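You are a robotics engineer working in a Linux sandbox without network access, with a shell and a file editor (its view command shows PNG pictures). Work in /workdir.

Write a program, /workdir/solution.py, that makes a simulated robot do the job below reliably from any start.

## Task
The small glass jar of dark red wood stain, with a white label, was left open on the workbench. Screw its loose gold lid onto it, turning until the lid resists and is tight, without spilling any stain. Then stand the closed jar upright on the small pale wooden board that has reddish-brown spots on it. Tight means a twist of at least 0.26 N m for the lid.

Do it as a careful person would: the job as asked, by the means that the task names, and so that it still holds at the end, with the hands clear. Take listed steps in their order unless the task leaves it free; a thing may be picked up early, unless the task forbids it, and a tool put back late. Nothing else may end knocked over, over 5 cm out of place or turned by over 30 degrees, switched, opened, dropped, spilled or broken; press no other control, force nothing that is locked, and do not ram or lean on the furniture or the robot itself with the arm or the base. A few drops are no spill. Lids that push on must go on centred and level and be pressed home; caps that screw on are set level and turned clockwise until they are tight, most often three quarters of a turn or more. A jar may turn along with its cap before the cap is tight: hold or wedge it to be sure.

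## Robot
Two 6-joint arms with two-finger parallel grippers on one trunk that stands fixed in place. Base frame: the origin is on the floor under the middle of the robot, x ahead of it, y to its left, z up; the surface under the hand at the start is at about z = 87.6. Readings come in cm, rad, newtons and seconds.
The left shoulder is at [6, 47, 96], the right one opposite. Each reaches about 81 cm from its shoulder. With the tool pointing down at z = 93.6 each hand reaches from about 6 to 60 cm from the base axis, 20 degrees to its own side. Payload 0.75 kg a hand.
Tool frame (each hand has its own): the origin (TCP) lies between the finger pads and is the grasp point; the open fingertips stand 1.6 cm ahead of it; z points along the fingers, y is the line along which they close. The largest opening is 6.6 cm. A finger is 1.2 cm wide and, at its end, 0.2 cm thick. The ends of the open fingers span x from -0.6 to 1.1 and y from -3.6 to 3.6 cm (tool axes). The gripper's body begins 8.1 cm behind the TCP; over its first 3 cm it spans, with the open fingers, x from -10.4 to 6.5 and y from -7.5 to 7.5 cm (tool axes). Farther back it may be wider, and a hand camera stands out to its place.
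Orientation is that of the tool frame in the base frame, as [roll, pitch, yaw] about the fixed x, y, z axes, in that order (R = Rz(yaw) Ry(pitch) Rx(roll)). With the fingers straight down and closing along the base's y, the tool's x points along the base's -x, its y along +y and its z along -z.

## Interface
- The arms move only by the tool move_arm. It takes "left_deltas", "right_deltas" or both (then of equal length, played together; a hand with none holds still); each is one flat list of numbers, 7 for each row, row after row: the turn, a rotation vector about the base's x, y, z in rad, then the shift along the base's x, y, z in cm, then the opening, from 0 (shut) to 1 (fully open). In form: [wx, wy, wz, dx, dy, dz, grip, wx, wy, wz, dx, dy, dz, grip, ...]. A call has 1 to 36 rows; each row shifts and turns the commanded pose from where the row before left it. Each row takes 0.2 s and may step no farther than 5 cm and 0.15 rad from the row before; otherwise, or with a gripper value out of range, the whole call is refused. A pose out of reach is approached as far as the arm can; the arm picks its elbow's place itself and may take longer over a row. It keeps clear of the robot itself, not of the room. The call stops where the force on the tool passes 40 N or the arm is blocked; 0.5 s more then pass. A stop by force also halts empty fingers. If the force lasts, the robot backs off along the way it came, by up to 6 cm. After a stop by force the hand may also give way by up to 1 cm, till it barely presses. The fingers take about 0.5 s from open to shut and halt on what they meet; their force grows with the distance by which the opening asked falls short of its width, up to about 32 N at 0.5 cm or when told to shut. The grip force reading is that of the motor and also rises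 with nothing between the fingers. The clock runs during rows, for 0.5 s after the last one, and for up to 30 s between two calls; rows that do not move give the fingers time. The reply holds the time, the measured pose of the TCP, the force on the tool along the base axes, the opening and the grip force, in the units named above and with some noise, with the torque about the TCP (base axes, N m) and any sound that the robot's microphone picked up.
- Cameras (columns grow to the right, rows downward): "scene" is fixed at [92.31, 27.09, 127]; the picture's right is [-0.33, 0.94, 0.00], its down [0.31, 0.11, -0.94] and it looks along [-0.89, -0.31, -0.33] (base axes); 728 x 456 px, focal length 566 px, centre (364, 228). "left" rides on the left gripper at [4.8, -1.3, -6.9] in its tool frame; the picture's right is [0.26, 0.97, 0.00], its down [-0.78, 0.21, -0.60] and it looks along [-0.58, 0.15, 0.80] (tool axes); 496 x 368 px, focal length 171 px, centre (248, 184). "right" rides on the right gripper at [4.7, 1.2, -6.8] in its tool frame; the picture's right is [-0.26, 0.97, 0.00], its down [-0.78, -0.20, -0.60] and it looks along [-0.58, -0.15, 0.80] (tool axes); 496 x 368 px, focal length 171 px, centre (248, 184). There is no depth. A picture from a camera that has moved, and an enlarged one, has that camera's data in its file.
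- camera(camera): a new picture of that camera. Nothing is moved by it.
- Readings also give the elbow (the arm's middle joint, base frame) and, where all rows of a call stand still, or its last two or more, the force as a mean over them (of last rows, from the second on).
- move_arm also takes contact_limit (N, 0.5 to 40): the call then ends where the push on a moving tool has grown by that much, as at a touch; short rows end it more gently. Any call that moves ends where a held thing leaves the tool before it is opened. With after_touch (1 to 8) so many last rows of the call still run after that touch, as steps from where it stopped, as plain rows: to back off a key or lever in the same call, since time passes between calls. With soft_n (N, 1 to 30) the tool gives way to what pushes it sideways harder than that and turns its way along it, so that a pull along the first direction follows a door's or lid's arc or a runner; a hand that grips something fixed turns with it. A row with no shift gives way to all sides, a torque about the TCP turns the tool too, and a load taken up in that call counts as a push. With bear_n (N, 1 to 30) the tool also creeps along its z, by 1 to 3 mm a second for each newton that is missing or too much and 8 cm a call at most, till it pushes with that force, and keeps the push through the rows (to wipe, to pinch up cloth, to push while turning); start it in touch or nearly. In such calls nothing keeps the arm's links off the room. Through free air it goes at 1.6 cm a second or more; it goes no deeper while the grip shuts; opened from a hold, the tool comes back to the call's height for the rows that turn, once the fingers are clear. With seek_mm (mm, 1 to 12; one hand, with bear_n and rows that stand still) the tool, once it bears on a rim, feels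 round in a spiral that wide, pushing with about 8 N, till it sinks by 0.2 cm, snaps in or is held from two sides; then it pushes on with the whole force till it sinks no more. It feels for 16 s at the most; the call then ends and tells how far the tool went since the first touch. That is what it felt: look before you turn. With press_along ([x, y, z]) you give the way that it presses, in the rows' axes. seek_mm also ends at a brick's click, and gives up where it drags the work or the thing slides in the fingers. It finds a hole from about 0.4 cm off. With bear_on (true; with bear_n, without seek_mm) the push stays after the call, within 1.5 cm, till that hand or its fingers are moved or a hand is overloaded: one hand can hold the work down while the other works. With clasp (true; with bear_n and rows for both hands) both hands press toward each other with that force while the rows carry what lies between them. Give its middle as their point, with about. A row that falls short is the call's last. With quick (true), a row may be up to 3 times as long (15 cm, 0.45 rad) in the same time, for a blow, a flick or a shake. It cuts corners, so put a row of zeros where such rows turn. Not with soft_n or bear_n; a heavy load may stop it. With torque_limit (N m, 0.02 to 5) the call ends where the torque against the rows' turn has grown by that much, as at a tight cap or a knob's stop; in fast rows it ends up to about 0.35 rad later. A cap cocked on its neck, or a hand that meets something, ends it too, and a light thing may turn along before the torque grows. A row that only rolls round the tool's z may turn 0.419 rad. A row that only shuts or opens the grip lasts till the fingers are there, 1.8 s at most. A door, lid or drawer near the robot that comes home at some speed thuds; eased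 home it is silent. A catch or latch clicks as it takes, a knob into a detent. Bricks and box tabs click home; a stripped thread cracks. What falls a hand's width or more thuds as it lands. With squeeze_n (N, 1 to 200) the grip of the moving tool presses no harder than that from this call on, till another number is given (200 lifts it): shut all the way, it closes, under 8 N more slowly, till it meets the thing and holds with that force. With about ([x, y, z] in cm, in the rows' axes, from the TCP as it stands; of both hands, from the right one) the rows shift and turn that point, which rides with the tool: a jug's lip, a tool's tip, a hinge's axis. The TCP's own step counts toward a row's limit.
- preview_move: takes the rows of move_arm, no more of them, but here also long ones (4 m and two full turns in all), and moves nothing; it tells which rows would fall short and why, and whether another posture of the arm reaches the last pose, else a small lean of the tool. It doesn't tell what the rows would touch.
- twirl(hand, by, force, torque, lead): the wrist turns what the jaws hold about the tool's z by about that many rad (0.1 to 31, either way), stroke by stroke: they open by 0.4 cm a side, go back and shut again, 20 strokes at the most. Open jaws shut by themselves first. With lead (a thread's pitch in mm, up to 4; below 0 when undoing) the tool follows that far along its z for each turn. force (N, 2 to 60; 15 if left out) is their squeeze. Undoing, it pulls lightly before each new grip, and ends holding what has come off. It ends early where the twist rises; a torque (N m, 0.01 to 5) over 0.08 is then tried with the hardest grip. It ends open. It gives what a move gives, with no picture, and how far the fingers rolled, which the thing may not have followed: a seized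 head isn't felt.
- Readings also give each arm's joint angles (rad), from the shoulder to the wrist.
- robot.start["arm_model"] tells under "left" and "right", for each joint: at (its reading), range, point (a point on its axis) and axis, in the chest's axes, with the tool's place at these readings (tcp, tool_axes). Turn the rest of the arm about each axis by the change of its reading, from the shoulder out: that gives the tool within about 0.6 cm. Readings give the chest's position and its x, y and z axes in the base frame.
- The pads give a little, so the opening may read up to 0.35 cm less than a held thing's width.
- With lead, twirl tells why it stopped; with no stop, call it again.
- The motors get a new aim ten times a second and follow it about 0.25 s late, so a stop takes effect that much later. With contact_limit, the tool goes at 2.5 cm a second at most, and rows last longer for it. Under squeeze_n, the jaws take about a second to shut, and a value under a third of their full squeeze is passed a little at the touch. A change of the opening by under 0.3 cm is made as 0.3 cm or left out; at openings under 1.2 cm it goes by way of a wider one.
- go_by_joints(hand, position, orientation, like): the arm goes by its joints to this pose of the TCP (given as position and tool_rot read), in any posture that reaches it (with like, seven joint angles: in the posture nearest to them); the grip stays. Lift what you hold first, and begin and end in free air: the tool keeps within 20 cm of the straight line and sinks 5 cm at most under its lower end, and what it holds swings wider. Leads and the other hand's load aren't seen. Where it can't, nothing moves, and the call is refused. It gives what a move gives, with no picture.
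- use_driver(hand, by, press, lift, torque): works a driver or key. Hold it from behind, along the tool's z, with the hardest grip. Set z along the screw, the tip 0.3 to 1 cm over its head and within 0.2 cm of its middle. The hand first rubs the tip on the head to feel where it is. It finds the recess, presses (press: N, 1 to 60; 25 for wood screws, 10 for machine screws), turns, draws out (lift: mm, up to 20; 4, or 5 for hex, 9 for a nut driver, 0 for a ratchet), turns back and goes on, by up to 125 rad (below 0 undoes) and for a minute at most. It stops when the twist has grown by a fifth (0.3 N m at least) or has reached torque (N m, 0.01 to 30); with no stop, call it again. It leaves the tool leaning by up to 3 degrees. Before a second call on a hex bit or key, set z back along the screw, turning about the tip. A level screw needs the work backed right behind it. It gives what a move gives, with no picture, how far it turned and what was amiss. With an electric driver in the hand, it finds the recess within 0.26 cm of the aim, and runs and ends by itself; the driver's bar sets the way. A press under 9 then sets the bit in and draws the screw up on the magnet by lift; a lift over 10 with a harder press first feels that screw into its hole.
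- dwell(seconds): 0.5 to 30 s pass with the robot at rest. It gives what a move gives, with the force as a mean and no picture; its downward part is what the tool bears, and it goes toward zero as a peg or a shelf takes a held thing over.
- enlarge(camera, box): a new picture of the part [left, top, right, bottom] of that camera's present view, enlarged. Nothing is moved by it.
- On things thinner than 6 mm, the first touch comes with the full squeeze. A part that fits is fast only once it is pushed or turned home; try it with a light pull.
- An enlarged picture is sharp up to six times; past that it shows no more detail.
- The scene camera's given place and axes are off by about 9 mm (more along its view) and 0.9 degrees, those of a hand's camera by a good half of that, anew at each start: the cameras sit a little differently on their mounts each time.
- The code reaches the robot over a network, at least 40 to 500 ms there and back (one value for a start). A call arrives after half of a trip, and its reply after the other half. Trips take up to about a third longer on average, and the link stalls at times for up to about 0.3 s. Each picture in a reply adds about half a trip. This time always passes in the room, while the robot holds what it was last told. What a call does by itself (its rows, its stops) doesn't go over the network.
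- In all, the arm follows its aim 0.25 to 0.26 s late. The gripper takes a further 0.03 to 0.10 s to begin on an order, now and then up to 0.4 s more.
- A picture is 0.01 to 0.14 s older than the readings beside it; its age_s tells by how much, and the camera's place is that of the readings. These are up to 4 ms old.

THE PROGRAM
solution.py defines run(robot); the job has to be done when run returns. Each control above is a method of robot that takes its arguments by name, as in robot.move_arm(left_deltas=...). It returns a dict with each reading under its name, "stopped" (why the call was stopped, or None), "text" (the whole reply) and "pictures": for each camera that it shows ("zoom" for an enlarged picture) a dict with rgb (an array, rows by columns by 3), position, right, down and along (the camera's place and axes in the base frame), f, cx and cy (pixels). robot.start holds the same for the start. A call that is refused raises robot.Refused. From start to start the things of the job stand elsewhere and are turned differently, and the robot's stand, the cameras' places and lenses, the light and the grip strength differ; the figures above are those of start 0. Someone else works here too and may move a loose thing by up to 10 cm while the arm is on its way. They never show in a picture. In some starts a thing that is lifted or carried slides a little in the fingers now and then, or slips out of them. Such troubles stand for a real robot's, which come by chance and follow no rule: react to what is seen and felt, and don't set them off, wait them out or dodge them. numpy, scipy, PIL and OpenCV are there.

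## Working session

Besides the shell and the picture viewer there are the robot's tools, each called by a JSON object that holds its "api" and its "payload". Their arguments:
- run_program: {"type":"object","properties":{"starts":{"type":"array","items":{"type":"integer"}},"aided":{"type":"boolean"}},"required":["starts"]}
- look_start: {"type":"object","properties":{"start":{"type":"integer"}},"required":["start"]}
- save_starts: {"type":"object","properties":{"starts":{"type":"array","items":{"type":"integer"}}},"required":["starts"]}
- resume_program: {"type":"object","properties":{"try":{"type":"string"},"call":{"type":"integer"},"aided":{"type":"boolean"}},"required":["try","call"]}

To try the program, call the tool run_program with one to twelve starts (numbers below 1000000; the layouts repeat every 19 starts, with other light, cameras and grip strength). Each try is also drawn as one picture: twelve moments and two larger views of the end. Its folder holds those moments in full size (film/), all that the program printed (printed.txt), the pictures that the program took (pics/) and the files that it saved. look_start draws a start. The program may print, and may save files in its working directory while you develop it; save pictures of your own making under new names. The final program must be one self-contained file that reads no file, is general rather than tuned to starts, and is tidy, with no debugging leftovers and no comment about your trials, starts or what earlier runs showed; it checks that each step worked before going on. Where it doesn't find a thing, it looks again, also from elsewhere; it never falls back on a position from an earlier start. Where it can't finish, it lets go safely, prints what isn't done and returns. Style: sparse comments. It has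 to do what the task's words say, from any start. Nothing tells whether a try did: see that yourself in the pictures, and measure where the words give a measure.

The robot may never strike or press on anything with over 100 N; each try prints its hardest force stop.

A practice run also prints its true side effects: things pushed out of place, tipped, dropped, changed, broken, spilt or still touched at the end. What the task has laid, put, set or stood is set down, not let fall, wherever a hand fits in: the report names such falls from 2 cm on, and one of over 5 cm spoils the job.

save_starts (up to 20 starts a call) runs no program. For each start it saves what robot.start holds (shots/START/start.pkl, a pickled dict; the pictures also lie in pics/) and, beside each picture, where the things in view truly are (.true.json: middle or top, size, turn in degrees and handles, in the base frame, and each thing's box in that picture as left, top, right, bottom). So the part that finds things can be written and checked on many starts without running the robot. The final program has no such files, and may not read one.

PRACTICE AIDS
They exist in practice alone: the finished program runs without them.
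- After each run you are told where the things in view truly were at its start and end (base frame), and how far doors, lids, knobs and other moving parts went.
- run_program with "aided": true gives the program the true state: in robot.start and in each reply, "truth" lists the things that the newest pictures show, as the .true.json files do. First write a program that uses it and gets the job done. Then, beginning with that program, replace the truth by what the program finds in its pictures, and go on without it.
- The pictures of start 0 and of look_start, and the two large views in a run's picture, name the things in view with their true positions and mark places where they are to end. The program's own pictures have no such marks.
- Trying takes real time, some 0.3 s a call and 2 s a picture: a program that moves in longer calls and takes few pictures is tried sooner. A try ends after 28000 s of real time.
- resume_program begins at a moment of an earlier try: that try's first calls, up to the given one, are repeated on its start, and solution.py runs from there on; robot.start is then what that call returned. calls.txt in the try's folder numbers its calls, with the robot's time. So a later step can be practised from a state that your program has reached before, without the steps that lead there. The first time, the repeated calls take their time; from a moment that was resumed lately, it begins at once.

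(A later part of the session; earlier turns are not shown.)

```bash
cd /workdir && ls && wc -l src/*.py && cat build.sh && cat src/a_base.py
```

```text
ba.py
ba2.py
bl.py
build.sh
devlib.py
dv.py
exp.py
fing.py
fit1.py
fit2.py
meas.py
mont.py
o1.txt
o2.txt
old
pics
runs
shots
solution.py
src
start0
summ.py
t_aim.py
t_b1.py
t_b2.py
t_b3.py
t_c1.py
t_c2.py
t_c3.py
t_cal.py
t_cal2.py
t_cal3.py
t_col.py
t_fr.py
t_lead.py
t_lead2.py
t_log.py
t_mv.py
t_new.py
t_nom.py
t_reach.py
t_room.py
t_room2.py
t_sag.py
t_sag2.py
t_sag3.py
t_see.py
t_see2.py
t_see3.py
t_sl.py
t_slide.py
t_slide2.py
t_slide3.py
t_tip.py
  261 src/a_base.py
  153 src/b_cal.py
  140 src/c_see.py
  482 src/d_job.py
   27 src/dev_rec.py
   19 src/e_bl.py
   29 src/e_cock.py
   48 src/e_m1.py
   27 src/e_m2.py
   19 src/e_m3.py
   21 src/e_m4.py
   11 src/e_press.py
   16 src/e_survey.py
   35 src/e_tamper.py
   22 src/z_dev.py
 1310 total
cd /workdir/src; cat a_base.py b_cal.py c_see.py "$@" > ../solution.py
"""Screw the lid onto the stain jar and stand the jar on the spotted board.

The left hand holds the jar from the side, the right hand turns the lid from above. Both arms are first
calibrated against the grain of the bench top. Lengths are in cm, angles in rad unless marked as degrees.
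"""
import itertools

import cv2
import numpy as np
from scipy.ndimage import map_coordinates
from scipy.optimize import least_squares
from scipy.spatial.transform import Rotation

BENCH = 87.6
JAR_R, JAR_H, NECK_R = 2.97, 8.8, 2.24
LID_R, LID_H = 2.55, 1.5
BOARD_L, BOARD_W, BOARD_H = 16.0, 7.0, 2.0
TIP = 1.6
STRIP_STEP = 0.05
UP = np.array([0.0, 0.0, 1.0])
JOINTS = [0, 1, 3, 4, 5, 6]
BACKLASH = np.array([0.0026, 0.017, 0.006, 0.0022, 0.0026, 0.0035])
SAG = np.array([0.0, -0.019, -0.004, 0.0, 0.0, 0.0])  # how far the joints' commands lead them against gravity


class Trouble(Exception):
    """A step that could not be done."""


def turn(vector):
    return Rotation.from_rotvec(vector).as_matrix()


def rotvec(matrix):
    return Rotation.from_matrix(matrix).as_rotvec()


def norm(vector):
    return float(np.linalg.norm(vector))


def distance(a, b):
    return np.linalg.norm(a - b, axis=-1)


def heading(yaw):
    return np.array([np.cos(np.radians(yaw)), np.sin(np.radians(yaw)), 0.0])


def bearing(way):
    return np.degrees(np.arctan2(way[..., 1], way[..., 0]))


def at(xy, height):
    return np.array([xy[0], xy[1], BENCH + height])


def attitude(yaw, dip=90.0):
    """Tool axes for fingers that point toward yaw and dip below the level, both in degrees."""
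    z = heading(yaw) * np.cos(np.radians(dip)) - UP * np.sin(np.radians(dip))
    y = heading(yaw + 90)
    return np.column_stack([np.cross(y, z), y, z])


class Arm:
    """One arm. Poses given to it and got from it are true ones, that is, corrected by its calibration."""

    def __init__(self, robot, readings, side):
        self.robot, self.readings, self.side = robot, readings, side
        model = robot.start["arm_model"][side]
        chest, axes = np.array(robot.start["chest position"]), np.array(robot.start["chest axes"])
        self.axes = np.array(model["axis"])[JOINTS] @ axes
        self.axes /= np.linalg.norm(self.axes, axis=1, keepdims=True)
        self.points = np.array(model["point"])[JOINTS] @ axes + chest
        self.zero = np.array(model["at"])[JOINTS]
        self.range = np.array(model["range"])[JOINTS]
        self.tool = turn(rotvec((np.array(model["tool_axes"]) @ axes).T)), np.array(model["tcp"]) @ axes + chest
        self.shoulder = self.points[1]
        self.errors = np.zeros(15)  # joint offsets, base shift, camera turn, camera shift
        self.sag = SAG
        self.aim = self.joints() + SAG  # the joint angles last commanded
        self.grip = 1.0
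        self.mount = View(robot.start["pictures"][side], self).mount

    def chain(self, q):
        """Tool axes and tool point at these joint angles, and the joints' axes and points."""
        R, t, axes, points = np.eye(3), np.zeros(3), [], []
        for axis, point, step in zip(self.axes, self.points, turn(self.axes * (q - self.zero)[:, None])):
            axes.append(R @ axis)
            points.append(R @ point + t)
            R, t = R @ step, t + R @ (point - step @ point)
        return R @ self.tool[0], R @ self.tool[1] + t, (np.array(axes), np.array(points))

    def solve(self, R, p, q, rounds=40):
        """Joint angles near q that give this pose in the uncorrected model, and the miss that remains."""
        weight = np.array([20, 20, 20, 1, 1, 1])
        for _ in range(rounds):
            R0, p0, (axes, points) = self.chain(q)
            miss = np.r_[rotvec(R @ R0.T), p - p0] * weight
            J = (np.c_[axes, np.cross(axes, p0 - points)] * weight).T
            if norm(miss) < 0.003:
                break
            step = np.linalg.solve(J.T @ J + 0.5 * np.eye(6), J.T @ miss)
            q = q + step * min(1.0, 0.3 / (np.abs(step).max() + 1e-9))
        return q, norm(miss)

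    def read(self, name):
        return np.array(self.readings[f"{self.side}_{name}"])

    def read_pose(self):
        return Rotation.from_euler("xyz", self.read("tool_rot")).as_matrix(), self.read("position")

    def joints(self):
        return self.solve(*self.read_pose(), self.read("joint angles")[JOINTS], 3)[0]

    def true_pose(self, q, errors=None):
        errors = self.errors if errors is None else errors
        R, p, _ = self.chain(q + errors[:6])
        return R, p + errors[6:9]

    def pose(self):
        return self.true_pose(self.joints())

    def joints_for(self, R, p, seed=None):
        """Joint angles for a true pose, or None if it is out of reach."""
        seed = self.joints() if seed is None else seed
        q, miss = self.solve(R, p - self.errors[6:9], seed + self.errors[:6])
        q = q - self.errors[:6]
        inside = np.all(q > self.range[:, 0] + 0.03) and np.all(q < self.range[:, 1] - 0.03)
        return q if miss < 0.1 and inside else None

    def rows(self, rows, **options):
        reply = self.robot.move_arm(**{f"{self.side}_deltas": [float(v) for v in np.ravel(rows)]}, **options)
        self.readings.update(reply)
        if reply["stopped"]:
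            note("stopped", self.side, reply["stopped"][:110])
            self.aim = self.joints()
        return reply

    def rest(self, count=2):
        return [[0, 0, 0, 0, 0, 0, self.grip]] * count

    def set_grip(self, grip, squeeze=200):
        self.grip = grip
        self.rows(self.rest(4), squeeze_n=squeeze)

    def holds(self, radius):
        return self.grip == 0 and -0.5 < self.read("finger_gap") - 2 * radius < 0.2

    def command(self, aim, speed=2.5, **options):
        """Take the commanded pose straight to that of these joint angles. Tells whether it got there."""
        (R0, p0, _), (R1, p1, _) = self.chain(self.aim), self.chain(aim)
        step = np.r_[rotvec(R1 @ R0.T), p1 - p0]
        count = int(np.ceil(max(norm(step[:3]) / min(0.14, 0.06 * speed), norm(step[3:]) / speed, 1)))
        for first in range(0, count, 34):
            rows = [[*step / count, self.grip]] * min(34, count - first)
            if self.rows(rows + self.rest(first + 34 >= count), **options)["stopped"]:
                return False
        self.aim = aim
        return True

    def move(self, R, p, speed=2.5, free=True, **options):
        """One straight move, with each joint's backlash taken up. Unless free, it may end against something."""
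        start, goal = self.joints(), self.joints_for(R, p)
        if goal is None:
            raise Trouble(f"the {self.side} hand cannot reach {np.round(p, 1)}")
        R1, p1 = self.true_pose(start)
        before = self.solve(turn(0.1 * rotvec(R1 @ R.T)) @ R, p + 0.1 * (p1 - p) - self.errors[6:9], goal, 8)[0]
        way = goal - (before - self.errors[:6] if norm(p - p1) > 3 else start)
        lead = np.sign(way) * BACKLASH * (np.abs(way) > 0.2 * BACKLASH)
        if not self.command(goal + lead + self.sag, speed, **options):
            return False
        if free:
            now = self.joints()
            slack = np.clip(goal + lead - now, -1.5 * BACKLASH, 1.5 * BACKLASH)
            if speed < 1.5:
                slack = np.where((now - start) * np.sign(lead) > 0.003, lead, np.clip(slack, -BACKLASH, BACKLASH))
            self.sag = np.clip(self.aim - now - slack, SAG - 0.03, SAG + 0.03)
        return True

    def go(self, R, p, within=0.4, speed=2.5, **options):
        """Move, then correct until the tool is that near to the pose. A stop or a slip in the fingers ends it."""
        gap = self.read("finger_gap")
        for _ in range(6):
            if not self.move(R, p, speed, **options) or abs(self.read("finger_gap") - gap) > 0.4:
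                return False
            R0, p0 = self.pose()
            note("   go", self.side, p0 - p, np.degrees(rotvec(R0 @ R.T)), np.round(1000 * (self.sag - SAG)).astype(int))
            if norm((p - p0) * [1, 1, 0.5]) < within and norm(rotvec(R @ R0.T)) < 0.012 + 0.05 * within:
                break
            speed = min(speed, 1.0)
        return True

    def rise(self, height, speed=2.5):
        """Go up to at least this height, drawing in toward the shoulder as far as the reach demands."""
        R, p = self.pose()
        if p[2] < BENCH + height:
            goals = [at(p, height) + back * heading(bearing(self.shoulder - p)) for back in (0, 2, 4, 8)]
            self.move(R, next((goal for goal in goals if self.joints_for(R, goal) is not None), goals[0]), speed)

    def lift_off(self):
        """Go straight up after a call that has steered by itself, and so left the commanded pose unknown."""
        start = self.joints()
        self.rows([[0, 0, 0, 0, 0, 1, self.grip]] * 4 + self.rest())
        now = self.joints()
        self.aim = now + np.clip(now - start, -BACKLASH, BACKLASH) + self.sag

    def look(self):
        return View(self.robot.camera(camera=self.side)["pictures"][self.side], self)

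    def look_at(self, point, radius):
        """An enlarged picture of the space around a point."""
        R, p = self.pose()
        spot = (R.T @ (point - p) - self.mount[1] - self.errors[12:]) @ self.mount[0]
        box = zoom_box(self.robot.start["pictures"][self.side], spot, radius)
        return View(self.robot.enlarge(camera=self.side, box=box)["pictures"]["zoom"], self)


def zoom_box(picture, spot, radius):
    size = np.array(picture["rgb"].shape[1::-1])
    middle = spot[:2] / max(spot[2], 1) * picture["f"] + [picture["cx"], picture["cy"]]
    half = size / size[1] * np.clip(picture["f"] * radius * norm(spot) / max(spot[2], 1) ** 2, 30, size[1] / 2)
    middle = np.clip(middle, half, size - half)
    return [int(v) for v in np.r_[middle - half, middle + half]]


class View:
    """A picture with the pose of the hand camera that took it."""

    def __init__(self, picture, arm):
        self.rgb = np.asarray(picture["rgb"], np.float32)
        self.f, self.centre = picture["f"], np.array([picture["cx"], picture["cy"]]) - 0.5
        self.arm, self.q, self.gap = arm, arm.joints(), float(arm.read("finger_gap"))
        self.tool = R, p = arm.chain(self.q)[:2]
        axes = turn(rotvec(np.column_stack([picture[k] for k in ("right", "down", "along")])))
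        self.mount = R.T @ axes, R.T @ (np.array(picture["position"]) - p)
        self.refresh()

    def pose(self, errors):
        R, p = self.arm.true_pose(self.q, errors)
        return R @ turn(errors[9:12]) @ self.mount[0], p + R @ (self.mount[1] + errors[12:])

    def refresh(self):
        self.R, self.t = self.pose(self.arm.errors)

    def project(self, points):
        local = (points - self.t) @ self.R
        return local[..., :2] / np.maximum(local[..., 2:], 0.01) * self.f + self.centre

    def shows(self, pixels, margin=2):
        return np.all((pixels > margin) & (pixels < np.array(self.rgb.shape[1::-1]) - 1 - margin), axis=-1)


def sample(image, pixels):
    """The image's values at any array of pixel places."""
    where = [pixels[..., 1], pixels[..., 0]]
    if image.ndim == 2:
        return map_coordinates(image, where, order=1, mode="nearest")
    return np.stack([sample(image[..., k], pixels) for k in range(image.shape[2])], -1)
```

```bash
cd /workdir && cat src/b_cal.py
```

```text
class Plan:
    """A picture laid flat on a level plane."""
    STEP, CORNER, SIZE = 0.1, np.array([15.0, -35.0]), (520, 800)

    def __init__(self, view, height=0.0):
        self.view = view
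        place = np.column_stack([[self.STEP, 0, 0], [0, self.STEP, 0], at(self.CORNER, height) - view.t])
        lens = np.array([[view.f, 0, view.centre[0]], [0, view.f, view.centre[1]], [0, 0, 1]])
        H = lens @ view.R.T @ place
        self.rgb = cv2.warpPerspective(view.rgb, H, self.SIZE, flags=cv2.INTER_CUBIC | cv2.WARP_INVERSE_MAP)
        x, y = np.meshgrid(*map(np.arange, self.SIZE))
        foot = (view.t[:2] - self.CORNER) / self.STEP
        near = np.hypot(x - foot[0], y - foot[1]) * self.STEP < 2.2 * (view.t[2] - BENCH)
        self.seen = near & (H[2, 0] * x + H[2, 1] * y + H[2, 2] > 1)
        red, green, blue = np.moveaxis(self.rgb, -1, 0)
        self.wood = self.seen & (red > 60) & (red > 1.15 * blue) & (green > 0.5 * red)

    def grain(self):
        """The fine pattern of the wood, and where it is valid."""
        mask = cv2.erode(self.wood.astype(np.float32), np.ones((7, 7)))
        level = np.log(np.maximum(self.rgb[..., 1], 0) + 10) * mask
        fine, coarse = (cv2.GaussianBlur(level, (0, 0), s) / (cv2.GaussianBlur(mask, (0, 0), s) + 1e-4) for s in (1.5, 10))
        return np.tanh((fine - coarse) / 0.03) * mask, mask

    def ray(self, x, y):
        return self.view.R.T @ (at(self.CORNER + self.STEP * np.array([x, y]), 0) - self.view.t)


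def match_grain(first, second, search, half=18):
    """Places of like patches in two plans, each with the root of its sharpness matrix."""
    (A, mask_a), (B, mask_b) = first, second
    k = 2 if search > 6 else 1
    A, mask_a, B, mask_b, search, half = A[::k, ::k], mask_a[::k, ::k], B[::k, ::k], mask_b[::k, ::k], search // k, half // k
    both = cv2.blur(mask_a * mask_b, (2 * half + 1,) * 2)
    wide = half + search
    for y, x in itertools.product(*(range(wide + 1, n - wide - 1, 26 // k) for n in A.shape)):
        if both[y, x] < 0.97:
            continue
        fit = cv2.matchTemplate(B[y - wide:y + wide + 1, x - wide:x + wide + 1],
                                A[y - half:y + half + 1, x - half:x + half + 1], cv2.TM_CCOEFF_NORMED)
        _, best, _, (u, v) = cv2.minMaxLoc(fit)
        if best < 0.65 or not (0 < u < 2 * search and 0 < v < 2 * search):
            continue
        w = fit[v - 1:v + 2, u - 1:u + 2].astype(float)
        cross = (w[2, 2] + w[0, 0] - w[0, 2] - w[2, 0]) / 4
        bend = -np.array([[w[1, 2] + w[1, 0] - 2 * w[1, 1], cross], [cross, w[2, 1] + w[0, 1] - 2 * w[1, 1]]])
        if np.linalg.eigvalsh(bend)[0] < 1e-4:
            continue
        du, dv = np.linalg.solve(bend, np.array([w[1, 2] - w[1, 0], w[2, 1] - w[0, 1]]) / 2)
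        if max(abs(du), abs(dv)) < 1.5:
            root = np.linalg.cholesky(bend / (1.05 - best)).T / k
            yield (k * x, k * y), (k * (x + u - search + du), k * (y + v - search + dv)), root


class Fingertips:
    """The outline of the fingertips in a hand's pictures, which tells where its camera really sits."""

    def __init__(self, views):
        self.view = views[-1]
        self.mount = [np.mean(part, axis=0) for part in zip(*(v.mount for v in views))]
        self.image = np.percentile([v.rgb[..., 0] for v in views], 75, axis=0)
        lines = []
        for side in (-1, 1):
            near, far = np.array([0.8, self.view.gap / 2, TIP]), np.array([-0.18, self.view.gap / 2, TIP])
            outer = near + [0, 0.19, 0]
            ends = [(near, far), (far, far + [-0.69, 0.19, -2]), (outer, outer + [0.41, 0.85, -2])]
            lines += list(np.array(ends) * [1, side, 1])
        self.lines = np.array(lines)
        self.found = None

    def outline(self, camera_turn, camera_shift):
        local = (self.lines - (self.mount[1] + camera_shift)[..., None, None, :]) @ (turn(camera_turn) @ self.mount[0])
        ends = local[..., :2] / local[..., 2:] * self.view.f + self.view.centre
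        start, way = ends[..., :1, :], ends[..., 1:, :] - ends[..., :1, :]
        pixels = start + way * np.linspace(0.2, 0.85, 6)[:, None]
        return pixels, way[..., ::-1] * [1, -1] / np.linalg.norm(way, axis=-1, keepdims=True)

    def search(self):
        shifts = np.array(list(itertools.product(np.arange(-1.6, 1.6, 0.08), np.arange(-1.6, 1.6, 0.08),
                                                 np.arange(-2.1, 2.2, 0.15))))
        level = np.log(cv2.GaussianBlur(self.image, (0, 0), 0.8) + 30)
        pixels, normals = self.outline(np.zeros(3), shifts)
        pixels = pixels[..., ::2, :]
        step = np.abs(sample(level, pixels + 1.5 * normals) - sample(level, pixels - 1.5 * normals))
        return shifts[step.sum((1, 2)).argmax()]

    def measure(self, errors):
        pixels, normals = self.outline(errors[9:12], errors[12:])
        offsets = np.arange(-4, 4.1, 0.25)
        profile = sample(self.image, pixels[..., None, :] + normals[..., None, :] * offsets[:, None])
        step = np.abs(profile[..., 4:] - profile[..., :-4])
        weight = np.maximum(step - 0.5 * step.max(-1, keepdims=True), 1e-9)
        self.found = pixels + normals * (weight @ offsets[2:-2] / weight.sum(-1))[..., None]
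        self.clear = step.max(-1) > 10

    def misses(self, errors):
        pixels, normals = self.outline(errors[9:12], errors[12:])
        return (((self.found - pixels) * normals).sum(-1) * self.clear).ravel()


def soften(misses):
    return misses / (1 + (misses ** 2).sum(-1, keepdims=True)) ** 0.35


def calibrate(views, arms):
    """Fit the errors of both arms and their cameras so that the pictures agree. Tells whether they do."""
    spread = np.tile([0.012, 0.012, 0.012, 0.06, 0.05, 0.06] + [1.2] * 3 + [0.008] * 3 + [0.7] * 3, 2)
    tips = [Fingertips([v for v in views if v.arm is arm]) for arm in arms]
    for arm, tip in zip(arms, tips):
        arm.errors[12:] = tip.search()
    arm_of = np.array([arms.index(v.arm) for v in views])
    heights = np.array([v.pose(np.zeros(15))[1][2] - BENCH for v in views])

    def patch_misses(x):
        errors = np.split(x, 2)
        R, t = map(np.array, zip(*(v.pose(errors[k]) for v, k in zip(views, arm_of))))
        way = np.einsum("npij,npj->npi", R[pairs], rays)
        spots = t[pairs, :2] + way[..., :2] * (BENCH - t[pairs, 2:]) / way[..., 2:]
        scale = np.mean((t[:, 2] - BENCH) / heights)
        return np.einsum("nij,nj->ni", roots, spots[:, 0] - spots[:, 1]) * 30 / scale

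    def misses(x):
        errors = np.split(x, 2)
        parts = [soften(patch_misses(x)), x / spread]
        for arm, tip, e in zip(arms, tips, errors):
            parts.append(12 * soften(tip.misses(e)[:, None]))
            parts.append(np.mean([arm.true_pose(v.q, e)[1] - v.tool[1] for v in views if v.arm is arm], 0) / 0.4)
        return np.concatenate([np.ravel(part) for part in parts])

    for search, across in ((20, False), (28, True), (8, True), (4, True)):
        for view in views:
            view.refresh()
        for arm, tip in zip(arms, tips):
            tip.measure(arm.errors)
        plans = [Plan(view) for view in views]
        grains = [plan.grain() for plan in plans]
        found = [((i, j), (plans[i].ray(*a), plans[j].ray(*b)), root)
                 for i, j in itertools.combinations(range(len(views)), 2) if across or arm_of[i] == arm_of[j]
                 for a, b, root in match_grain(grains[i], grains[j], search)]
        if len(found) < 100:
            return False
        pairs, rays, roots = map(np.array, zip(*found))
        x = least_squares(misses, np.concatenate([a.errors for a in arms]), x_scale=spread, max_nfev=12, ftol=1e-4).x
        for arm, errors in zip(arms, np.split(x, 2)):
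            arm.errors = errors
    for view in views:
        view.refresh()
    good = arm_of[pairs[np.linalg.norm(patch_misses(x), axis=1) < 1]]
    counts = [np.sum(np.all(np.sort(good) == pair, axis=1)) for pair in ([0, 0], [1, 1], [0, 1])]
    tip_misses = [np.mean(tip.clear.ravel() & (np.abs(tip.misses(arm.errors)) < 0.8)) for arm, tip in zip(arms, tips)]
    return min(counts) >= 40 and min(tip_misses) > 0.7
```

```bash
cd /workdir && cat src/c_see.py
```

```text
def tints(rgb):
    """How golden (below zero: red), how pale and how blue a colour is. Light and shade hardly change them."""
    level = np.log(np.maximum(rgb, 0) + 8)
    pale, blue = level[..., 1] - level[..., 0], level[..., 2] - level[..., 0]
    return pale - 0.25 * blue, pale, blue


class Mosaic:
    """A feature of several pictures, averaged on a level plane."""

    def __init__(self, views, height, feature, darkest=45):
        total = count = 0
        for view in views:
            plan = Plan(view, height)
            valid = plan.seen & (plan.rgb[..., 0] > darkest)
            total, count = total + feature(plan) * valid, count + valid
        self.seen = (count > 0).astype(np.float32)[::2, ::2]
        self.image = (total / np.maximum(count, 1)).astype(np.float32)[::2, ::2]
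        self.x, self.y = np.meshgrid(*[np.arange(-50, 51) * 2 * Plan.STEP] * 2)
        self.places = Plan.CORNER + 2 * Plan.STEP * np.indices(self.image.shape).transpose(1, 2, 0)[..., ::-1]

    def mean(self, shape, least=0.5):
        """The mean under a shape laid at each place, NaN where too little of it is seen."""
        kernel = shape.astype(np.float32) / shape.sum()
        total, share = (cv2.filter2D(a, -1, kernel, borderType=cv2.BORDER_CONSTANT) for a in (self.image, self.seen))
        return np.where(share > least, total / np.maximum(share, 1e-3), np.nan)

    def ring(self, inner, outer, least=0.5):
        return self.mean((np.hypot(self.x, self.y) >= inner) & (np.hypot(self.x, self.y) < outer), least)

    def peak(self, score, last=None):
        """The best score within reach and its place. Places far from the last one count for less."""
        score = np.where(np.isnan(score) | (distance(self.places, 0) > 64), -np.inf, score)
        if last is not None:
            score = score - 0.02 * np.maximum(distance(self.places, last) - 12, 0)
        return score.max(), self.places.reshape(-1, 2)[score.argmax()]


def above_wood(tint, span):
    """A feature that tells, from 0 to 1, how far a tint lies beyond that of the bench."""
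    def feature(plan):
        value = tints(plan.rgb)[tint]
        usual = np.median(value[plan.wood]) if plan.wood.any() else 0
        return np.clip((value - usual) / span, 0, 1)
    return feature


def spot_lid(views, last=None, height=LID_H):
    gold = Mosaic(views, height, above_wood(0, 0.09))
    score, xy = gold.peak(gold.ring(0, 2.3, 0.6) - gold.ring(2.8, 3.8, 0.4), last)
    note("spot_lid", xy, score)
    return xy if score > 0.4 else None


def spot_jar(views, last=None, height=JAR_H):
    red = Mosaic(views, height, lambda plan: np.clip(-0.6 - 4 * tints(plan.rgb)[0], 0, 1), darkest=22)
    rim = red.ring(1.9, NECK_R, 0.6) - 0.6 * red.ring(2.6, 3.3, 0.4) - 0.4 * red.ring(4.5, 5.5, 0.2)
    score, xy = red.peak(rim, last)
    note("spot_jar", xy, score)
    return xy if score > 0.35 else None


def spot_board(views, last=None):
    """The middle and yaw of the pale board: the one with red spots, or the one near where it last was."""
    pale = Mosaic(views, BOARD_H, above_wood(1, 0.08), darkest=70)
    if last is None:
        allowed = Mosaic(views, BOARD_H, above_wood(0, -0.15), darkest=70).ring(0, 2.5) > 0.08
        bonus = 0
    else:
        allowed = distance(pale.places, last[0]) < 13
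        bonus = 0.15 * (distance(pale.places, last[0]) < 0.3)
    found = []
    for yaw in range(0, 180, 5):
        outside = board_gap(np.stack([pale.x, pale.y], -1), (0, yaw))
        score = pale.mean((outside < 0) & (outside > -1.5)) - pale.mean((outside > 0) & (outside < 1.5), 0.4)
        found.append((*pale.peak(np.where(allowed, score + bonus, np.nan)), yaw))
    score, xy, yaw = max(found, key=lambda item: item[0])
    note("spot_board", xy, yaw, score)
    return (xy, yaw) if score > 0.5 else None


def board_gap(xy, board):
    """How far outside the board's edge these places lie."""
    middle, yaw = board
    along, across = (np.abs((xy - middle) @ heading(yaw + quarter)[:2]) for quarter in (0, 90))
    return np.maximum(along - BOARD_L / 2, across - BOARD_W / 2)


def rim_edge(inner, outer):
    return (inner - outer) @ [1, -1.5, 0] / (8 + 0.1 * inner[..., 0]) * (tints(inner)[0] < -0.3)


def lid_edge(inner, outer):
    golden = np.clip(tints(inner)[0] - tints(outer)[0], -0.05, 0.2) / 0.04
    shade = np.abs(np.log((inner[..., 0] + 8) / (outer[..., 0] + 8))) / 0.3
    return (golden + np.minimum(shade, 0.9)) * (inner[..., 0] > 45)


RIM, LID_TOP = (NECK_R, rim_edge), (LID_R - 0.05, lid_edge)


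def fit_circle(view, radius, edge, place, reach, free):
    """Shift a level circle along the first axes till it lies on edges. Gives its middle and the share that does."""
    angles = np.radians(np.arange(0, 360, 3))
    circle = np.c_[radius * np.cos(angles), radius * np.sin(angles), np.full(len(angles), -0.05)]
    image = cv2.GaussianBlur(view.rgb, (0, 0), 1)
    for span in (reach, reach / 2, 0.3, 0.2):
        pixels = view.project(circle + place)
        normals = (np.roll(pixels, -1, 0) - np.roll(pixels, 1, 0))[:, ::-1] * [-1, 1]
        normals /= np.linalg.norm(normals, axis=1, keepdims=True) + 1e-9
        scale = view.f / norm(place - view.t)
        offsets = np.arange(-1, 1.001, 0.02) * max(span * scale, 3)
        line = pixels[:, None] + normals[:, None] * offsets[:, None]
        step = edge(*(sample(image, line + normals[:, None] * side) for side in (-2, 2))) * view.shows(line)
        nearby = np.abs(offsets - offsets[(step - 1e-3 * np.abs(offsets)).argmax(1), None]) < 4
        weight = np.maximum(step - 0.5 * step.max(1, keepdims=True), 1e-9) * nearby
        found = pixels + normals * (weight @ offsets / weight.sum(1))[:, None]
        clear = step.max(1) > 1

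        def misses(shift):
            moved = view.project(circle + place + shift @ np.eye(free, 3))
            return np.r_[((moved - found) * normals).sum(1)[clear] / scale, 0.02 * shift]

        result = least_squares(misses, np.zeros(free), loss="cauchy", f_scale=span / 5)
        place = place + result.x @ np.eye(free, 3)
    return place, np.sum(np.abs(result.fun[:-free]) < 0.1) / len(circle)


def measure(arm, shape, guess, reach=1.0, free=2, least=0.5):
    """The middle of the jar's rim or the lid's top near a guess, as a hand's camera sees it, or None."""
    top, share = fit_circle(arm.look_at(guess, 3.2 + reach), *shape, guess, reach, free)
    note("measure", arm.side, shape[1].__name__[:3], top - [0, 0, BENCH], top - guess, share)
    return top if share > least else None


def slide_between(before, after):
    """How far the jar has sunk from one strip of its neck to another."""
    first, second = (np.diff(cv2.GaussianBlur(np.log(strip + 8), (0, 0), 1.5), axis=0) for strip in (before, after))
    fit = cv2.matchTemplate(second[8:92], first[40:90, 6:-6], cv2.TM_CCOEFF_NORMED)
    return (32 - cv2.minMaxLoc(fit)[3][1]) * STRIP_STEP
```

```bash
cd /workdir && cat src/d_job.py
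```

```text
RIGHT_LOOKS = [(30, -4, 16, 0, 90), (38, -14, 16, 15, 90), (36, -10, 15, -50, 90), (30, -12, 17, 50, 90),
               (32, -14, 23, -10, 90)]  # x, y, height, yaw, dip
LEFT_LOOKS = [(32, 24, 22, 0, 90), (41, 17, 16, 20, 90), (34, 6, 18, -50, 90), (33, 7, 18, -25, 60),
              (32, 10, 16, -15, 38)]
RIGHT_REST, LEFT_REST = (28, -24, 24, 0, 90), (24, 28, 26, 0, 90)
BOARD_POSTS = np.array([(35, -16), (42, -16), (25, -14)], float)
JAR_IN_HAND = np.array([0.3, 0.0, 0.8])  # tool axes
GRIP_HEIGHT, NECK_HEIGHT = 5.2, 7.7
CARRY_DIP, HOLD_DIP = 27, 14  # the flatter hand leaves room above the jar for the other
SEATED, CLOSED = 9.45, 9.15  # heights of the lid's top over the jar's foot
OVER_JAR = 13.3
STROKE = 90
TIGHT, FIRM, LEAST = 0.43, 0.35, 0.31  # N m as read, which includes about 0.04 of friction in the wrist


class Again(Trouble):
    """A step that went wrong in a way that a new try can mend."""


def pose_of(x, y, height, yaw, dip):
    return attitude(yaw, dip), at((x, y), height)


class Job:
    def __init__(self, robot):
        readings = dict(robot.start)
        self.left, self.right = Arm(robot, readings, "left"), Arm(robot, readings, "right")
        self.jar = self.lid = self.board = self.bench = self.lid_grasp = None
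        self.floor = 0.0  # the height of what the jar stands on
        self.dip, self.held_at = CARRY_DIP, GRIP_HEIGHT
        self.lid_on = self.closed = False

    # Finding things

    def survey(self):
        """Calibrate the arms and find the things."""
        views = []
        for shift in (0, 3):
            self.left.move(*pose_of(*LEFT_LOOKS[0]))
            for arm, looks in ((self.right, RIGHT_LOOKS), (self.left, LEFT_LOOKS)):
                for x, y, height, yaw, dip in looks:
                    arm.move(*pose_of(x + shift, y - shift, height, yaw + 4 * shift, dip))
                    views.append(arm.look())
                if arm is self.right:
                    self.park_right()
            if calibrate(views, [self.left, self.right]):
                break
        else:
            raise Trouble("the cameras could not be calibrated")
        save_cal(self)  # DEV
        self.jar, self.lid, self.board = spot_jar(views), spot_lid(views), spot_board(views)
        wood = Mosaic(views, 0, lambda plan: plan.wood)
        wood.image, wood.seen = (wood.image > 0.4).astype(np.float32), np.ones_like(wood.seen)
        self.bench = wood.places[::4, ::4][wood.ring(3.5, 4.6)[::4, ::4] > 0.9]
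        tamper(self)  # DEV
        if self.board is None:
            self.board = next(filter(None, (spot_board([view]) for view in self.search(self.left, "board"))))
        if self.lid is None:
            self.left.move(*pose_of(*LEFT_REST))
            self.find_lid()

    def search(self, arm, name):
        """Pictures from where the hand is, then from elsewhere."""
        yield arm.look()
        for x, y, height, yaw, dip in LEFT_LOOKS if arm is self.left else RIGHT_LOOKS:
            arm.rise(16)
            arm.move(*pose_of(x, y, max(height, 22), yaw, dip))
            yield arm.look()
        raise Trouble(f"the {name} was not found")

    def find_jar(self):
        """End with the left hand over the upright jar."""
        spot, shape, height = (spot_lid, LID_TOP, CLOSED) if self.lid_on else (spot_jar, RIM, JAR_H)
        seen = ((spot([view], self.jar, floor + height), floor)
                for view in self.search(self.left, "upright jar") for floor in (self.floor, BOARD_H - self.floor))
        for xy, floor in itertools.chain([(self.jar, self.floor)], seen):
            poses = [] if xy is None else [self.side_pose(xy, floor + 16, 50, 2), self.side_pose(xy, floor + 17, 35, 4)]
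            poses = [pose for pose in poses if self.left.joints_for(*pose) is not None]
            if poses:
                self.left.move(*poses[0])
                top = measure(self.left, shape, at(xy, floor + height))
                if top is not None:
                    self.jar, self.floor = top[:2], floor
                    return

    def find_lid(self):
        """End with the right hand over the lid. Gives the attitude in which to grip it."""
        seen = (spot_lid([view], self.lid) for view in self.search(self.right, "lid"))
        for xy in itertools.chain([self.lid], seen):
            R = None if xy is None else self.lid_attitude(xy)
            if R is not None:
                self.right.move(R, at(xy, 13))
                top = measure(self.right, LID_TOP, at(xy, LID_H))
                if top is not None:
                    self.lid = top[:2]
                    return R

    def watch_board(self):
        """Look at the board again, past the left arm. Tells whether it has been moved."""
        last = self.board
        self.right.rise(19)
        for post in BOARD_POSTS:
            self.right.move(attitude(bearing(last[0] - post)), at(post, 22))
            self.board = spot_board([self.right.look_at(at(last[0], BOARD_H), 17)], last)
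            if self.board:
                return distance(self.board[0], last[0]) > 1
        self.board = last
        return False

    # The jar in the left hand

    def side_yaw(self, xy):
        return bearing(xy - self.left.shoulder[:2]) + 30

    def side_pose(self, xy, height, dip=None, back=0.0):
        """The left hand's pose for a grip at this height on a jar at xy, or some way back from it."""
        yaw = self.side_yaw(xy)
        R = attitude(yaw, dip or self.dip)
        return R, at(xy, height) - R @ JAR_IN_HAND - back * heading(yaw)

    def grip_point(self):
        R, p = self.left.pose()
        return p + R @ JAR_IN_HAND

    def grip_jar(self):
        self.park_right()
        self.find_jar()
        self.left.go(*self.side_pose(self.jar, self.floor + 13.5, CARRY_DIP, back=3))
        shape, height = (LID_TOP, CLOSED) if self.lid_on else (RIM, JAR_H)
        top = measure(self.left, shape, at(self.jar, self.floor + height), reach=0.6, least=0.33)
        if top is None:
            raise Again("the jar has been moved")
        across = heading(self.side_yaw(self.jar) + 90)[:2]
        self.jar = self.jar + across * ((top[:2] - self.jar) @ across)
        self.left.go(*self.side_pose(self.jar, self.floor + 7.9, CARRY_DIP), within=0.15, speed=1.4)
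        self.clasp_jar(CARRY_DIP)

    def clasp_jar(self, dip):
        """Take a new grip on the jar that stands between the fingers."""
        if self.left.grip < 1:
            self.left.set_grip(1)
        self.dip = dip
        self.left.go(*self.side_pose(self.jar, self.floor + GRIP_HEIGHT), within=0.2, speed=1.0)
        self.left.set_grip(0, squeeze=40)
        self.held_at = self.grip_point()[2] - BENCH - self.floor
        note("clasp", self.held_at, self.left.read("finger_gap"), self.left.read("finger_force"), look_truth(self, "stain jar"))
        if not self.left.holds(JAR_R):
            self.leave_jar()
            raise Again("the grip on the jar missed")

    def leave_jar(self):
        self.left.set_grip(1)
        R, p = self.left.pose()
        back = -heading(bearing(R[:, 2]))
        self.left.move(R, p + 2.7 * UP + 1.5 * back, speed=1.0)
        self.left.move(R, at(p, self.floor + 14) + 5 * back)

    def neck_strip(self):
        """The front of the jar's neck as the left camera sees it, on an upright grid that rides with the hand."""
        view = self.left.look()
        up, across = np.mgrid[0:5.5:STRIP_STEP, -1.5:1.5:STRIP_STEP]
        grid = np.stack([np.full(up.shape, -NECK_R), across, up], -1) @ attitude(0, self.dip)
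        return sample(view.rgb, view.project(self.grip_point() + grid @ self.left.pose()[0].T))

    def way_to(self, goal):
        """The jar's straight way to a goal, and where on it the board or the lid has to be cleared."""
        way = np.linspace(self.jar, goal, 80)
        room = board_gap(way, self.board) - JAR_R
        if not self.lid_on:
            room = np.minimum(room, distance(way, self.lid) - JAR_R - LID_R)
        return way, room < np.clip(room[0] - 0.1, 0, 1.3)

    def carry_jar(self, goal):
        """Carry the jar just over the bench, higher only over the board or the lid, and watch that it stays put."""
        if self.dip != CARRY_DIP:
            self.clasp_jar(CARRY_DIP)
        way, high = self.way_to(goal)
        rise = way[max(high.argmax() - 1, 0)] if high.any() else goal
        legs = int(distance(rise, self.jar) / 7 + 0.9)
        stops = [(xy, self.floor + 1.3, 1.2) for xy in np.linspace(self.jar, rise, legs + 1)]
        if high.any():
            landing = way[(board_gap(way, self.board) < -2) & (distance(way, goal) > 2)][:1]
            stops += [(xy, BOARD_H + 1.5, 1.8) for xy in (rise, *landing, goal)]
        held_at, strip = self.held_at, self.neck_strip()
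        for xy, height, speed in stops:
            self.left.go(*self.side_pose(xy, height + self.held_at), within=0.3, speed=speed)
            before, self.jar = self.jar, self.grip_point()[:2]
            self.floor = BOARD_H * (board_gap(self.jar, self.board) < 0)
            by_body = self.left.holds(JAR_R)
            self.held_at = held_at + slide_between(strip, self.neck_strip()) if by_body else NECK_HEIGHT
            note("carry", xy, height, self.held_at, self.left.read("finger_gap"), look_truth(self, "stain jar"))
            if not by_body or self.held_at > held_at + 0.85 and not self.floor:
                self.rescue_jar(before)
                raise Again("the jar slipped in the hand")

    def rescue_jar(self, clear):
        """Stand a jar that has slipped and let go of it. From the board's edge it first goes back to a clear place."""
        if self.left.read("finger_gap") > 4:
            if -1.5 < board_gap(self.jar, self.board) < JAR_R + 0.5:
                R, p = self.left.pose()
                self.left.move(R, p + np.r_[clear - self.jar, 0], speed=0.8)
                self.jar, self.floor = clear, BOARD_H * (board_gap(clear, self.board) < 0)
            self.lower_jar()
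        self.leave_jar()

    def lower_jar(self):
        R, p = self.side_pose(self.jar, self.floor + self.held_at)
        for push in (0.3, 0.8):
            self.left.move(R, p - push * UP, speed=0.5, free=False)
            if self.left.pose()[1][2] < p[2] + 0.15:
                break
        self.jar = self.grip_point()[:2]
        note("lowered", push, self.left.pose()[1] - p, look_truth(self, "stain jar"))

    def room_to_work(self, jar, lid, slack):
        """Whether a jar and a lid at these places leave both hands room, with the jar in the right one's reach."""
        yaw = np.radians(self.side_yaw(jar))
        hand = jar - 10.3 * np.stack([np.cos(yaw), np.sin(yaw)], -1)
        return ((distance(jar, self.right.shoulder[:2]) < 50 + 2 * slack)
                & (board_gap(jar, self.board) > 5.5 - slack) & (board_gap(hand, self.board) > 4.5 - slack)
                & (distance(jar, lid) > 9.5 - slack) & (distance(hand, lid) > 15 - slack))

    def free_places(self, allowed):
        """The places on the bare bench that pass a test, with as little slack as will do."""
        for slack in (0, 0.7, 1.3):
            places = self.bench[allowed(self.bench, slack)]
            if len(places):
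                return places
        raise Trouble("there is no free place on the bench within reach")

    def hold_jar(self):
        """End with the left hand holding the jar down on the bench, where the right hand can work on it."""
        if not self.left.holds(JAR_R):
            self.grip_jar()
        elif self.lid_on or self.room_to_work(self.jar, self.lid, 1.6):
            return
        self.watch_board()
        self.park_right()
        if self.floor or not self.room_to_work(self.jar, self.lid, 0.5):
            places = self.free_places(lambda xy, slack: self.room_to_work(xy, self.lid, slack))
            self.carry_jar(min(places, key=lambda xy: distance(xy, self.jar) + 8 * self.way_to(xy)[1].any()))
            self.lower_jar()
        self.clasp_jar(HOLD_DIP)
        self.lower_jar()

    # The lid in the right hand

    def lid_attitude(self, xy):
        """Fingers straight down and across the line from the jar, or leaning for a lid that lies too far off."""
        yaw = 0 if self.jar is None else float(np.clip(bearing(xy - self.jar), -90, 50))
        outward = bearing(xy - self.right.shoulder[:2])
        for R in (attitude(yaw), attitude(outward, 70), attitude(outward, 55)):
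            if self.right.joints_for(R, at(xy, 13) + heading(outward)) is not None:
                return R

    def pick_lid(self):
        right, R = self.right, self.find_lid()
        if not self.room_to_work(self.jar, self.lid, 1.6):
            raise Again("the lid lies too near to the jar")
        right.go(R, at(self.lid, 4.2), speed=2.0)
        top = measure(right, LID_TOP, at(self.lid, LID_H), reach=0.6)
        if top is None:
            right.rise(13)
            raise Again("the lid has been moved")
        self.lid = top[:2]
        grasp = at(self.lid, 0.25 - TIP * R[2, 2] + 1.1 * abs(R[2, 0]))
        self.lid_grasp = R, grasp
        right.move(R, grasp + 1.15 * UP, speed=0.8)
        right.go(R, grasp, within=0.12, speed=0.8)
        right.set_grip(0, squeeze=40)
        note("picked", right.read("finger_gap"), right.read("finger_force"))
        leaning = R[2, 2] > -0.99
        right.rise(4.5 if leaning else OVER_JAR)
        self.check_lid_held()
        if leaning:
            places = self.free_places(lambda xy, slack: (distance(xy, right.shoulder[:2]) < 51)
                                      & self.room_to_work(self.jar, xy, slack))
            self.lid = places[distance(places, self.lid).argmin()]
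            self.lid_grasp = R, at(self.lid, grasp[2] - BENCH)
            self.put_lid_down()
            raise Again("the lid lay too far off to be gripped from above")

    def put_lid_down(self):
        right, (R, grasp) = self.right, self.lid_grasp
        right.move(R, at(grasp, right.pose()[1][2] - BENCH))
        right.go(R, grasp + UP, speed=2.0)
        right.move(R, grasp - 0.4 * UP, speed=0.5, free=False)
        right.set_grip(1)
        right.rise(13)

    def start_over(self, reason):
        self.right.rise(OVER_JAR, speed=1.4)
        self.check_lid_held()
        self.lid_on = False
        self.put_lid_down()
        raise Again(reason)

    def check_lid_held(self):
        if not self.right.holds(LID_R):
            note("lid lost", self.right.read("finger_gap"), look_truth(self, "lid"))
            self.right.set_grip(1)
            self.right.rise(OVER_JAR)
            self.look_down_on_jar()
            self.lid_on = self.lid_height() > JAR_H
            raise Again("the lid is not in the hand")

    def look_down_on_jar(self, swing=0):
        yaw = self.side_yaw(self.jar) + swing
        self.right.move(attitude(yaw), at(self.jar, OVER_JAR) + 4.7 * heading(yaw))

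    def lid_height(self):
        """How high the lid's top stands on the jar; 0 if it is not seen there."""
        top = measure(self.right, LID_TOP, at(self.jar, SEATED), reach=0.7, free=3, least=0.7)
        return 0 if top is None else top[2] - BENCH

    def set_lid(self):
        """Set the lid level on the neck."""
        right = self.right
        for swing in (0, 25, -25):
            self.look_down_on_jar(swing)
            self.check_lid_held()
            mouth = measure(right, RIM, at(self.jar, JAR_H), free=3)
            if mouth is not None:
                break
        else:
            self.start_over("the mouth of the jar cannot be seen")
        self.jar = mouth[:2]
        R = attitude(self.side_yaw(self.jar) + STROKE / 2)
        right.go(R, at(mouth, JAR_H + 4.2), speed=2.0)
        self.check_lid_held()
        tool, p = right.pose()
        top = measure(right, LID_TOP, p + tool @ [0, 0, 0.4], reach=0.6, free=3)
        if top is None:
            self.start_over("the lid sits askew in the hand")
        seat = at(mouth, SEATED) - R @ tool.T @ (top - p)
        for height in (2.6, 1.9, 1.35):
            right.move(R, seat + height * UP, speed=0.4)
        self.check_lid_held()
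        right.move(R, seat - 0.3 * UP, speed=0.3, free=False)
        note("seated", right.pose()[1] - seat, np.degrees(right.pose()[0][:2, 2]), look_truth(self, "lid"), truth("stain jar"))
        if right.pose()[1][2] > seat[2] + 0.3:
            right.rows(right.rest(3), bear_n=6, seek_mm=4)
            note("sought", right.pose()[1] - seat, np.degrees(right.pose()[0][:2, 2]), look_truth(self, "lid"), truth("stain jar"))
            if right.pose()[1][2] > seat[2] + 0.3:
                right.lift_off()
                self.start_over("the lid does not go onto the neck")
            right.set_grip(1)
            right.lift_off()
        self.lid_on = True

    def regrip_lid(self, height, press, stroke=STROKE):
        """Take a new, level grip on the lid, with the wrist turned back for a stroke."""
        right, R = self.right, attitude(self.side_yaw(self.jar) + stroke / 2)
        if right.grip == 1:
            right.go(R, at(self.jar, OVER_JAR), within=0.2)
        else:
            right.set_grip(0.92)
        right.go(R, at(self.jar, height + 0.3), within=0.12)
        right.set_grip(0, squeeze=40)
        self.check_lid_held()
        R, p = right.pose()
        right.move(R, p - press * UP, speed=0.5, free=False)

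    def twist(self, angle, speed, **options):
        """Turn the lid clockwise by the last joint alone. Gives the torque against it."""
        self.right.command(self.right.aim + [0, 0, 0, 0, 0, np.radians(angle)], speed, **options)
        return float(self.right.read("ft_torque")[2])

    def tighten(self):
        """Turn on in small steps, pressing harder each time the jar or the fingers give. Gives the torque reached."""
        for press in (0.5, 0.9, 1.3):
            self.regrip_lid(CLOSED, press)
            torques = [0.0]
            for _ in range(14):
                torques.append(self.twist(2, 1.0))
                if np.mean(torques[-2:]) > TIGHT:
                    note("tight", press, np.array(torques), self.right.read("force"), look_truth(self, "lid"), truth("stain jar"))
                    return TIGHT
            note("plateau", press, np.array(torques), self.right.read("force"), look_truth(self, "lid"), truth("stain jar"))
            reached = np.median(torques[-6:])
            if not 0.2 < reached < FIRM:
                break
        return reached

    def screw(self):
        """Turn the lid stroke by stroke till it resists, and tighten it. One that misses the thread comes off."""
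        for stroke in range(9):
            self.regrip_lid(max(SEATED - 0.1 * stroke, CLOSED), press=0.15)
            before = self.right.joints()[5]  # DEV
            self.twist(STROKE, 1.6, torque_limit=0.2)
            stopped = self.right.readings["stopped"]
            note("stroke", np.degrees(self.right.joints()[5] - before), self.right.read("ft_torque")[2], np.degrees(self.right.pose()[0][:2, 2]), look_truth(self, "lid"), truth("stain jar"))
            if not stopped:
                continue
            if self.lid_height() > SEATED:
                break
            torque = self.tighten()
            if torque > LEAST:
                self.closed = True
                self.right.set_grip(1)
                self.right.rise(OVER_JAR, speed=1.4)
                return
            if torque > 0.2:
                raise Trouble("the fingers slip before the lid is tight")
        for _ in range(3):
            self.regrip_lid(SEATED, press=0, stroke=-STROKE)
            self.twist(-STROKE, 1.6)
        self.start_over("the lid does not take the thread")

    # The job

    def close_jar(self):
        self.hold_jar()
        if not self.lid_on:
            self.pick_lid()
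            self.set_lid()
        self.screw()

    def stand_on_board(self):
        if self.left.holds(JAR_R):
            self.jar = self.grip_point()[:2]
        else:
            self.grip_jar()
        self.watch_board()
        for _ in range(3):
            self.carry_jar(self.board[0])
            if not self.watch_board():
                break
        self.lower_jar()
        self.leave_jar()
        self.find_jar()
        self.left.move(*pose_of(*LEFT_REST))
        self.watch_board()
        note("final", self.jar - self.board[0], board_gap(self.jar, self.board))
        if not self.floor or board_gap(self.jar, self.board) > -2.3:
            raise Again("the jar does not stand well on the board")

    def park_right(self):
        if self.right.grip == 0 and not self.lid_on:
            self.right.rise(OVER_JAR)
            self.put_lid_down()
        elif self.right.grip < 1:
            self.right.set_grip(1)
        R, p = pose_of(*RIGHT_REST)
        if distance(self.right.pose()[1], p) > 3:
            self.right.rise(16)
            self.right.move(R, p)

    def park_left(self):
        if self.left.grip == 0:
            self.lower_jar()
            self.leave_jar()
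        R, p = pose_of(*LEFT_REST)
        if distance(self.left.pose()[1], p) > 3:
            self.left.rise(16)
            self.left.move(R, p)


def persist(step, tries=10):
    for _ in range(tries):
        try:
            return step()
        except Again as trouble:
            reason = str(trouble)
            note("again", trouble)
    raise Trouble(reason)


def run(robot):
    job, troubles = Job(robot), (Trouble, robot.Refused, ValueError)
    try:
        job.survey()
        persist(job.close_jar)
        persist(job.stand_on_board)
    except troubles as trouble:
        undone = "standing the jar on the board" if job.closed else "closing the jar and standing it on the board"
        print(f"Not done: {undone} ({trouble}).")
    for park in (job.park_right, job.park_left):
        try:
            park()
        except troubles as trouble:
            print(f"Not done: taking a hand away ({trouble}).")
```

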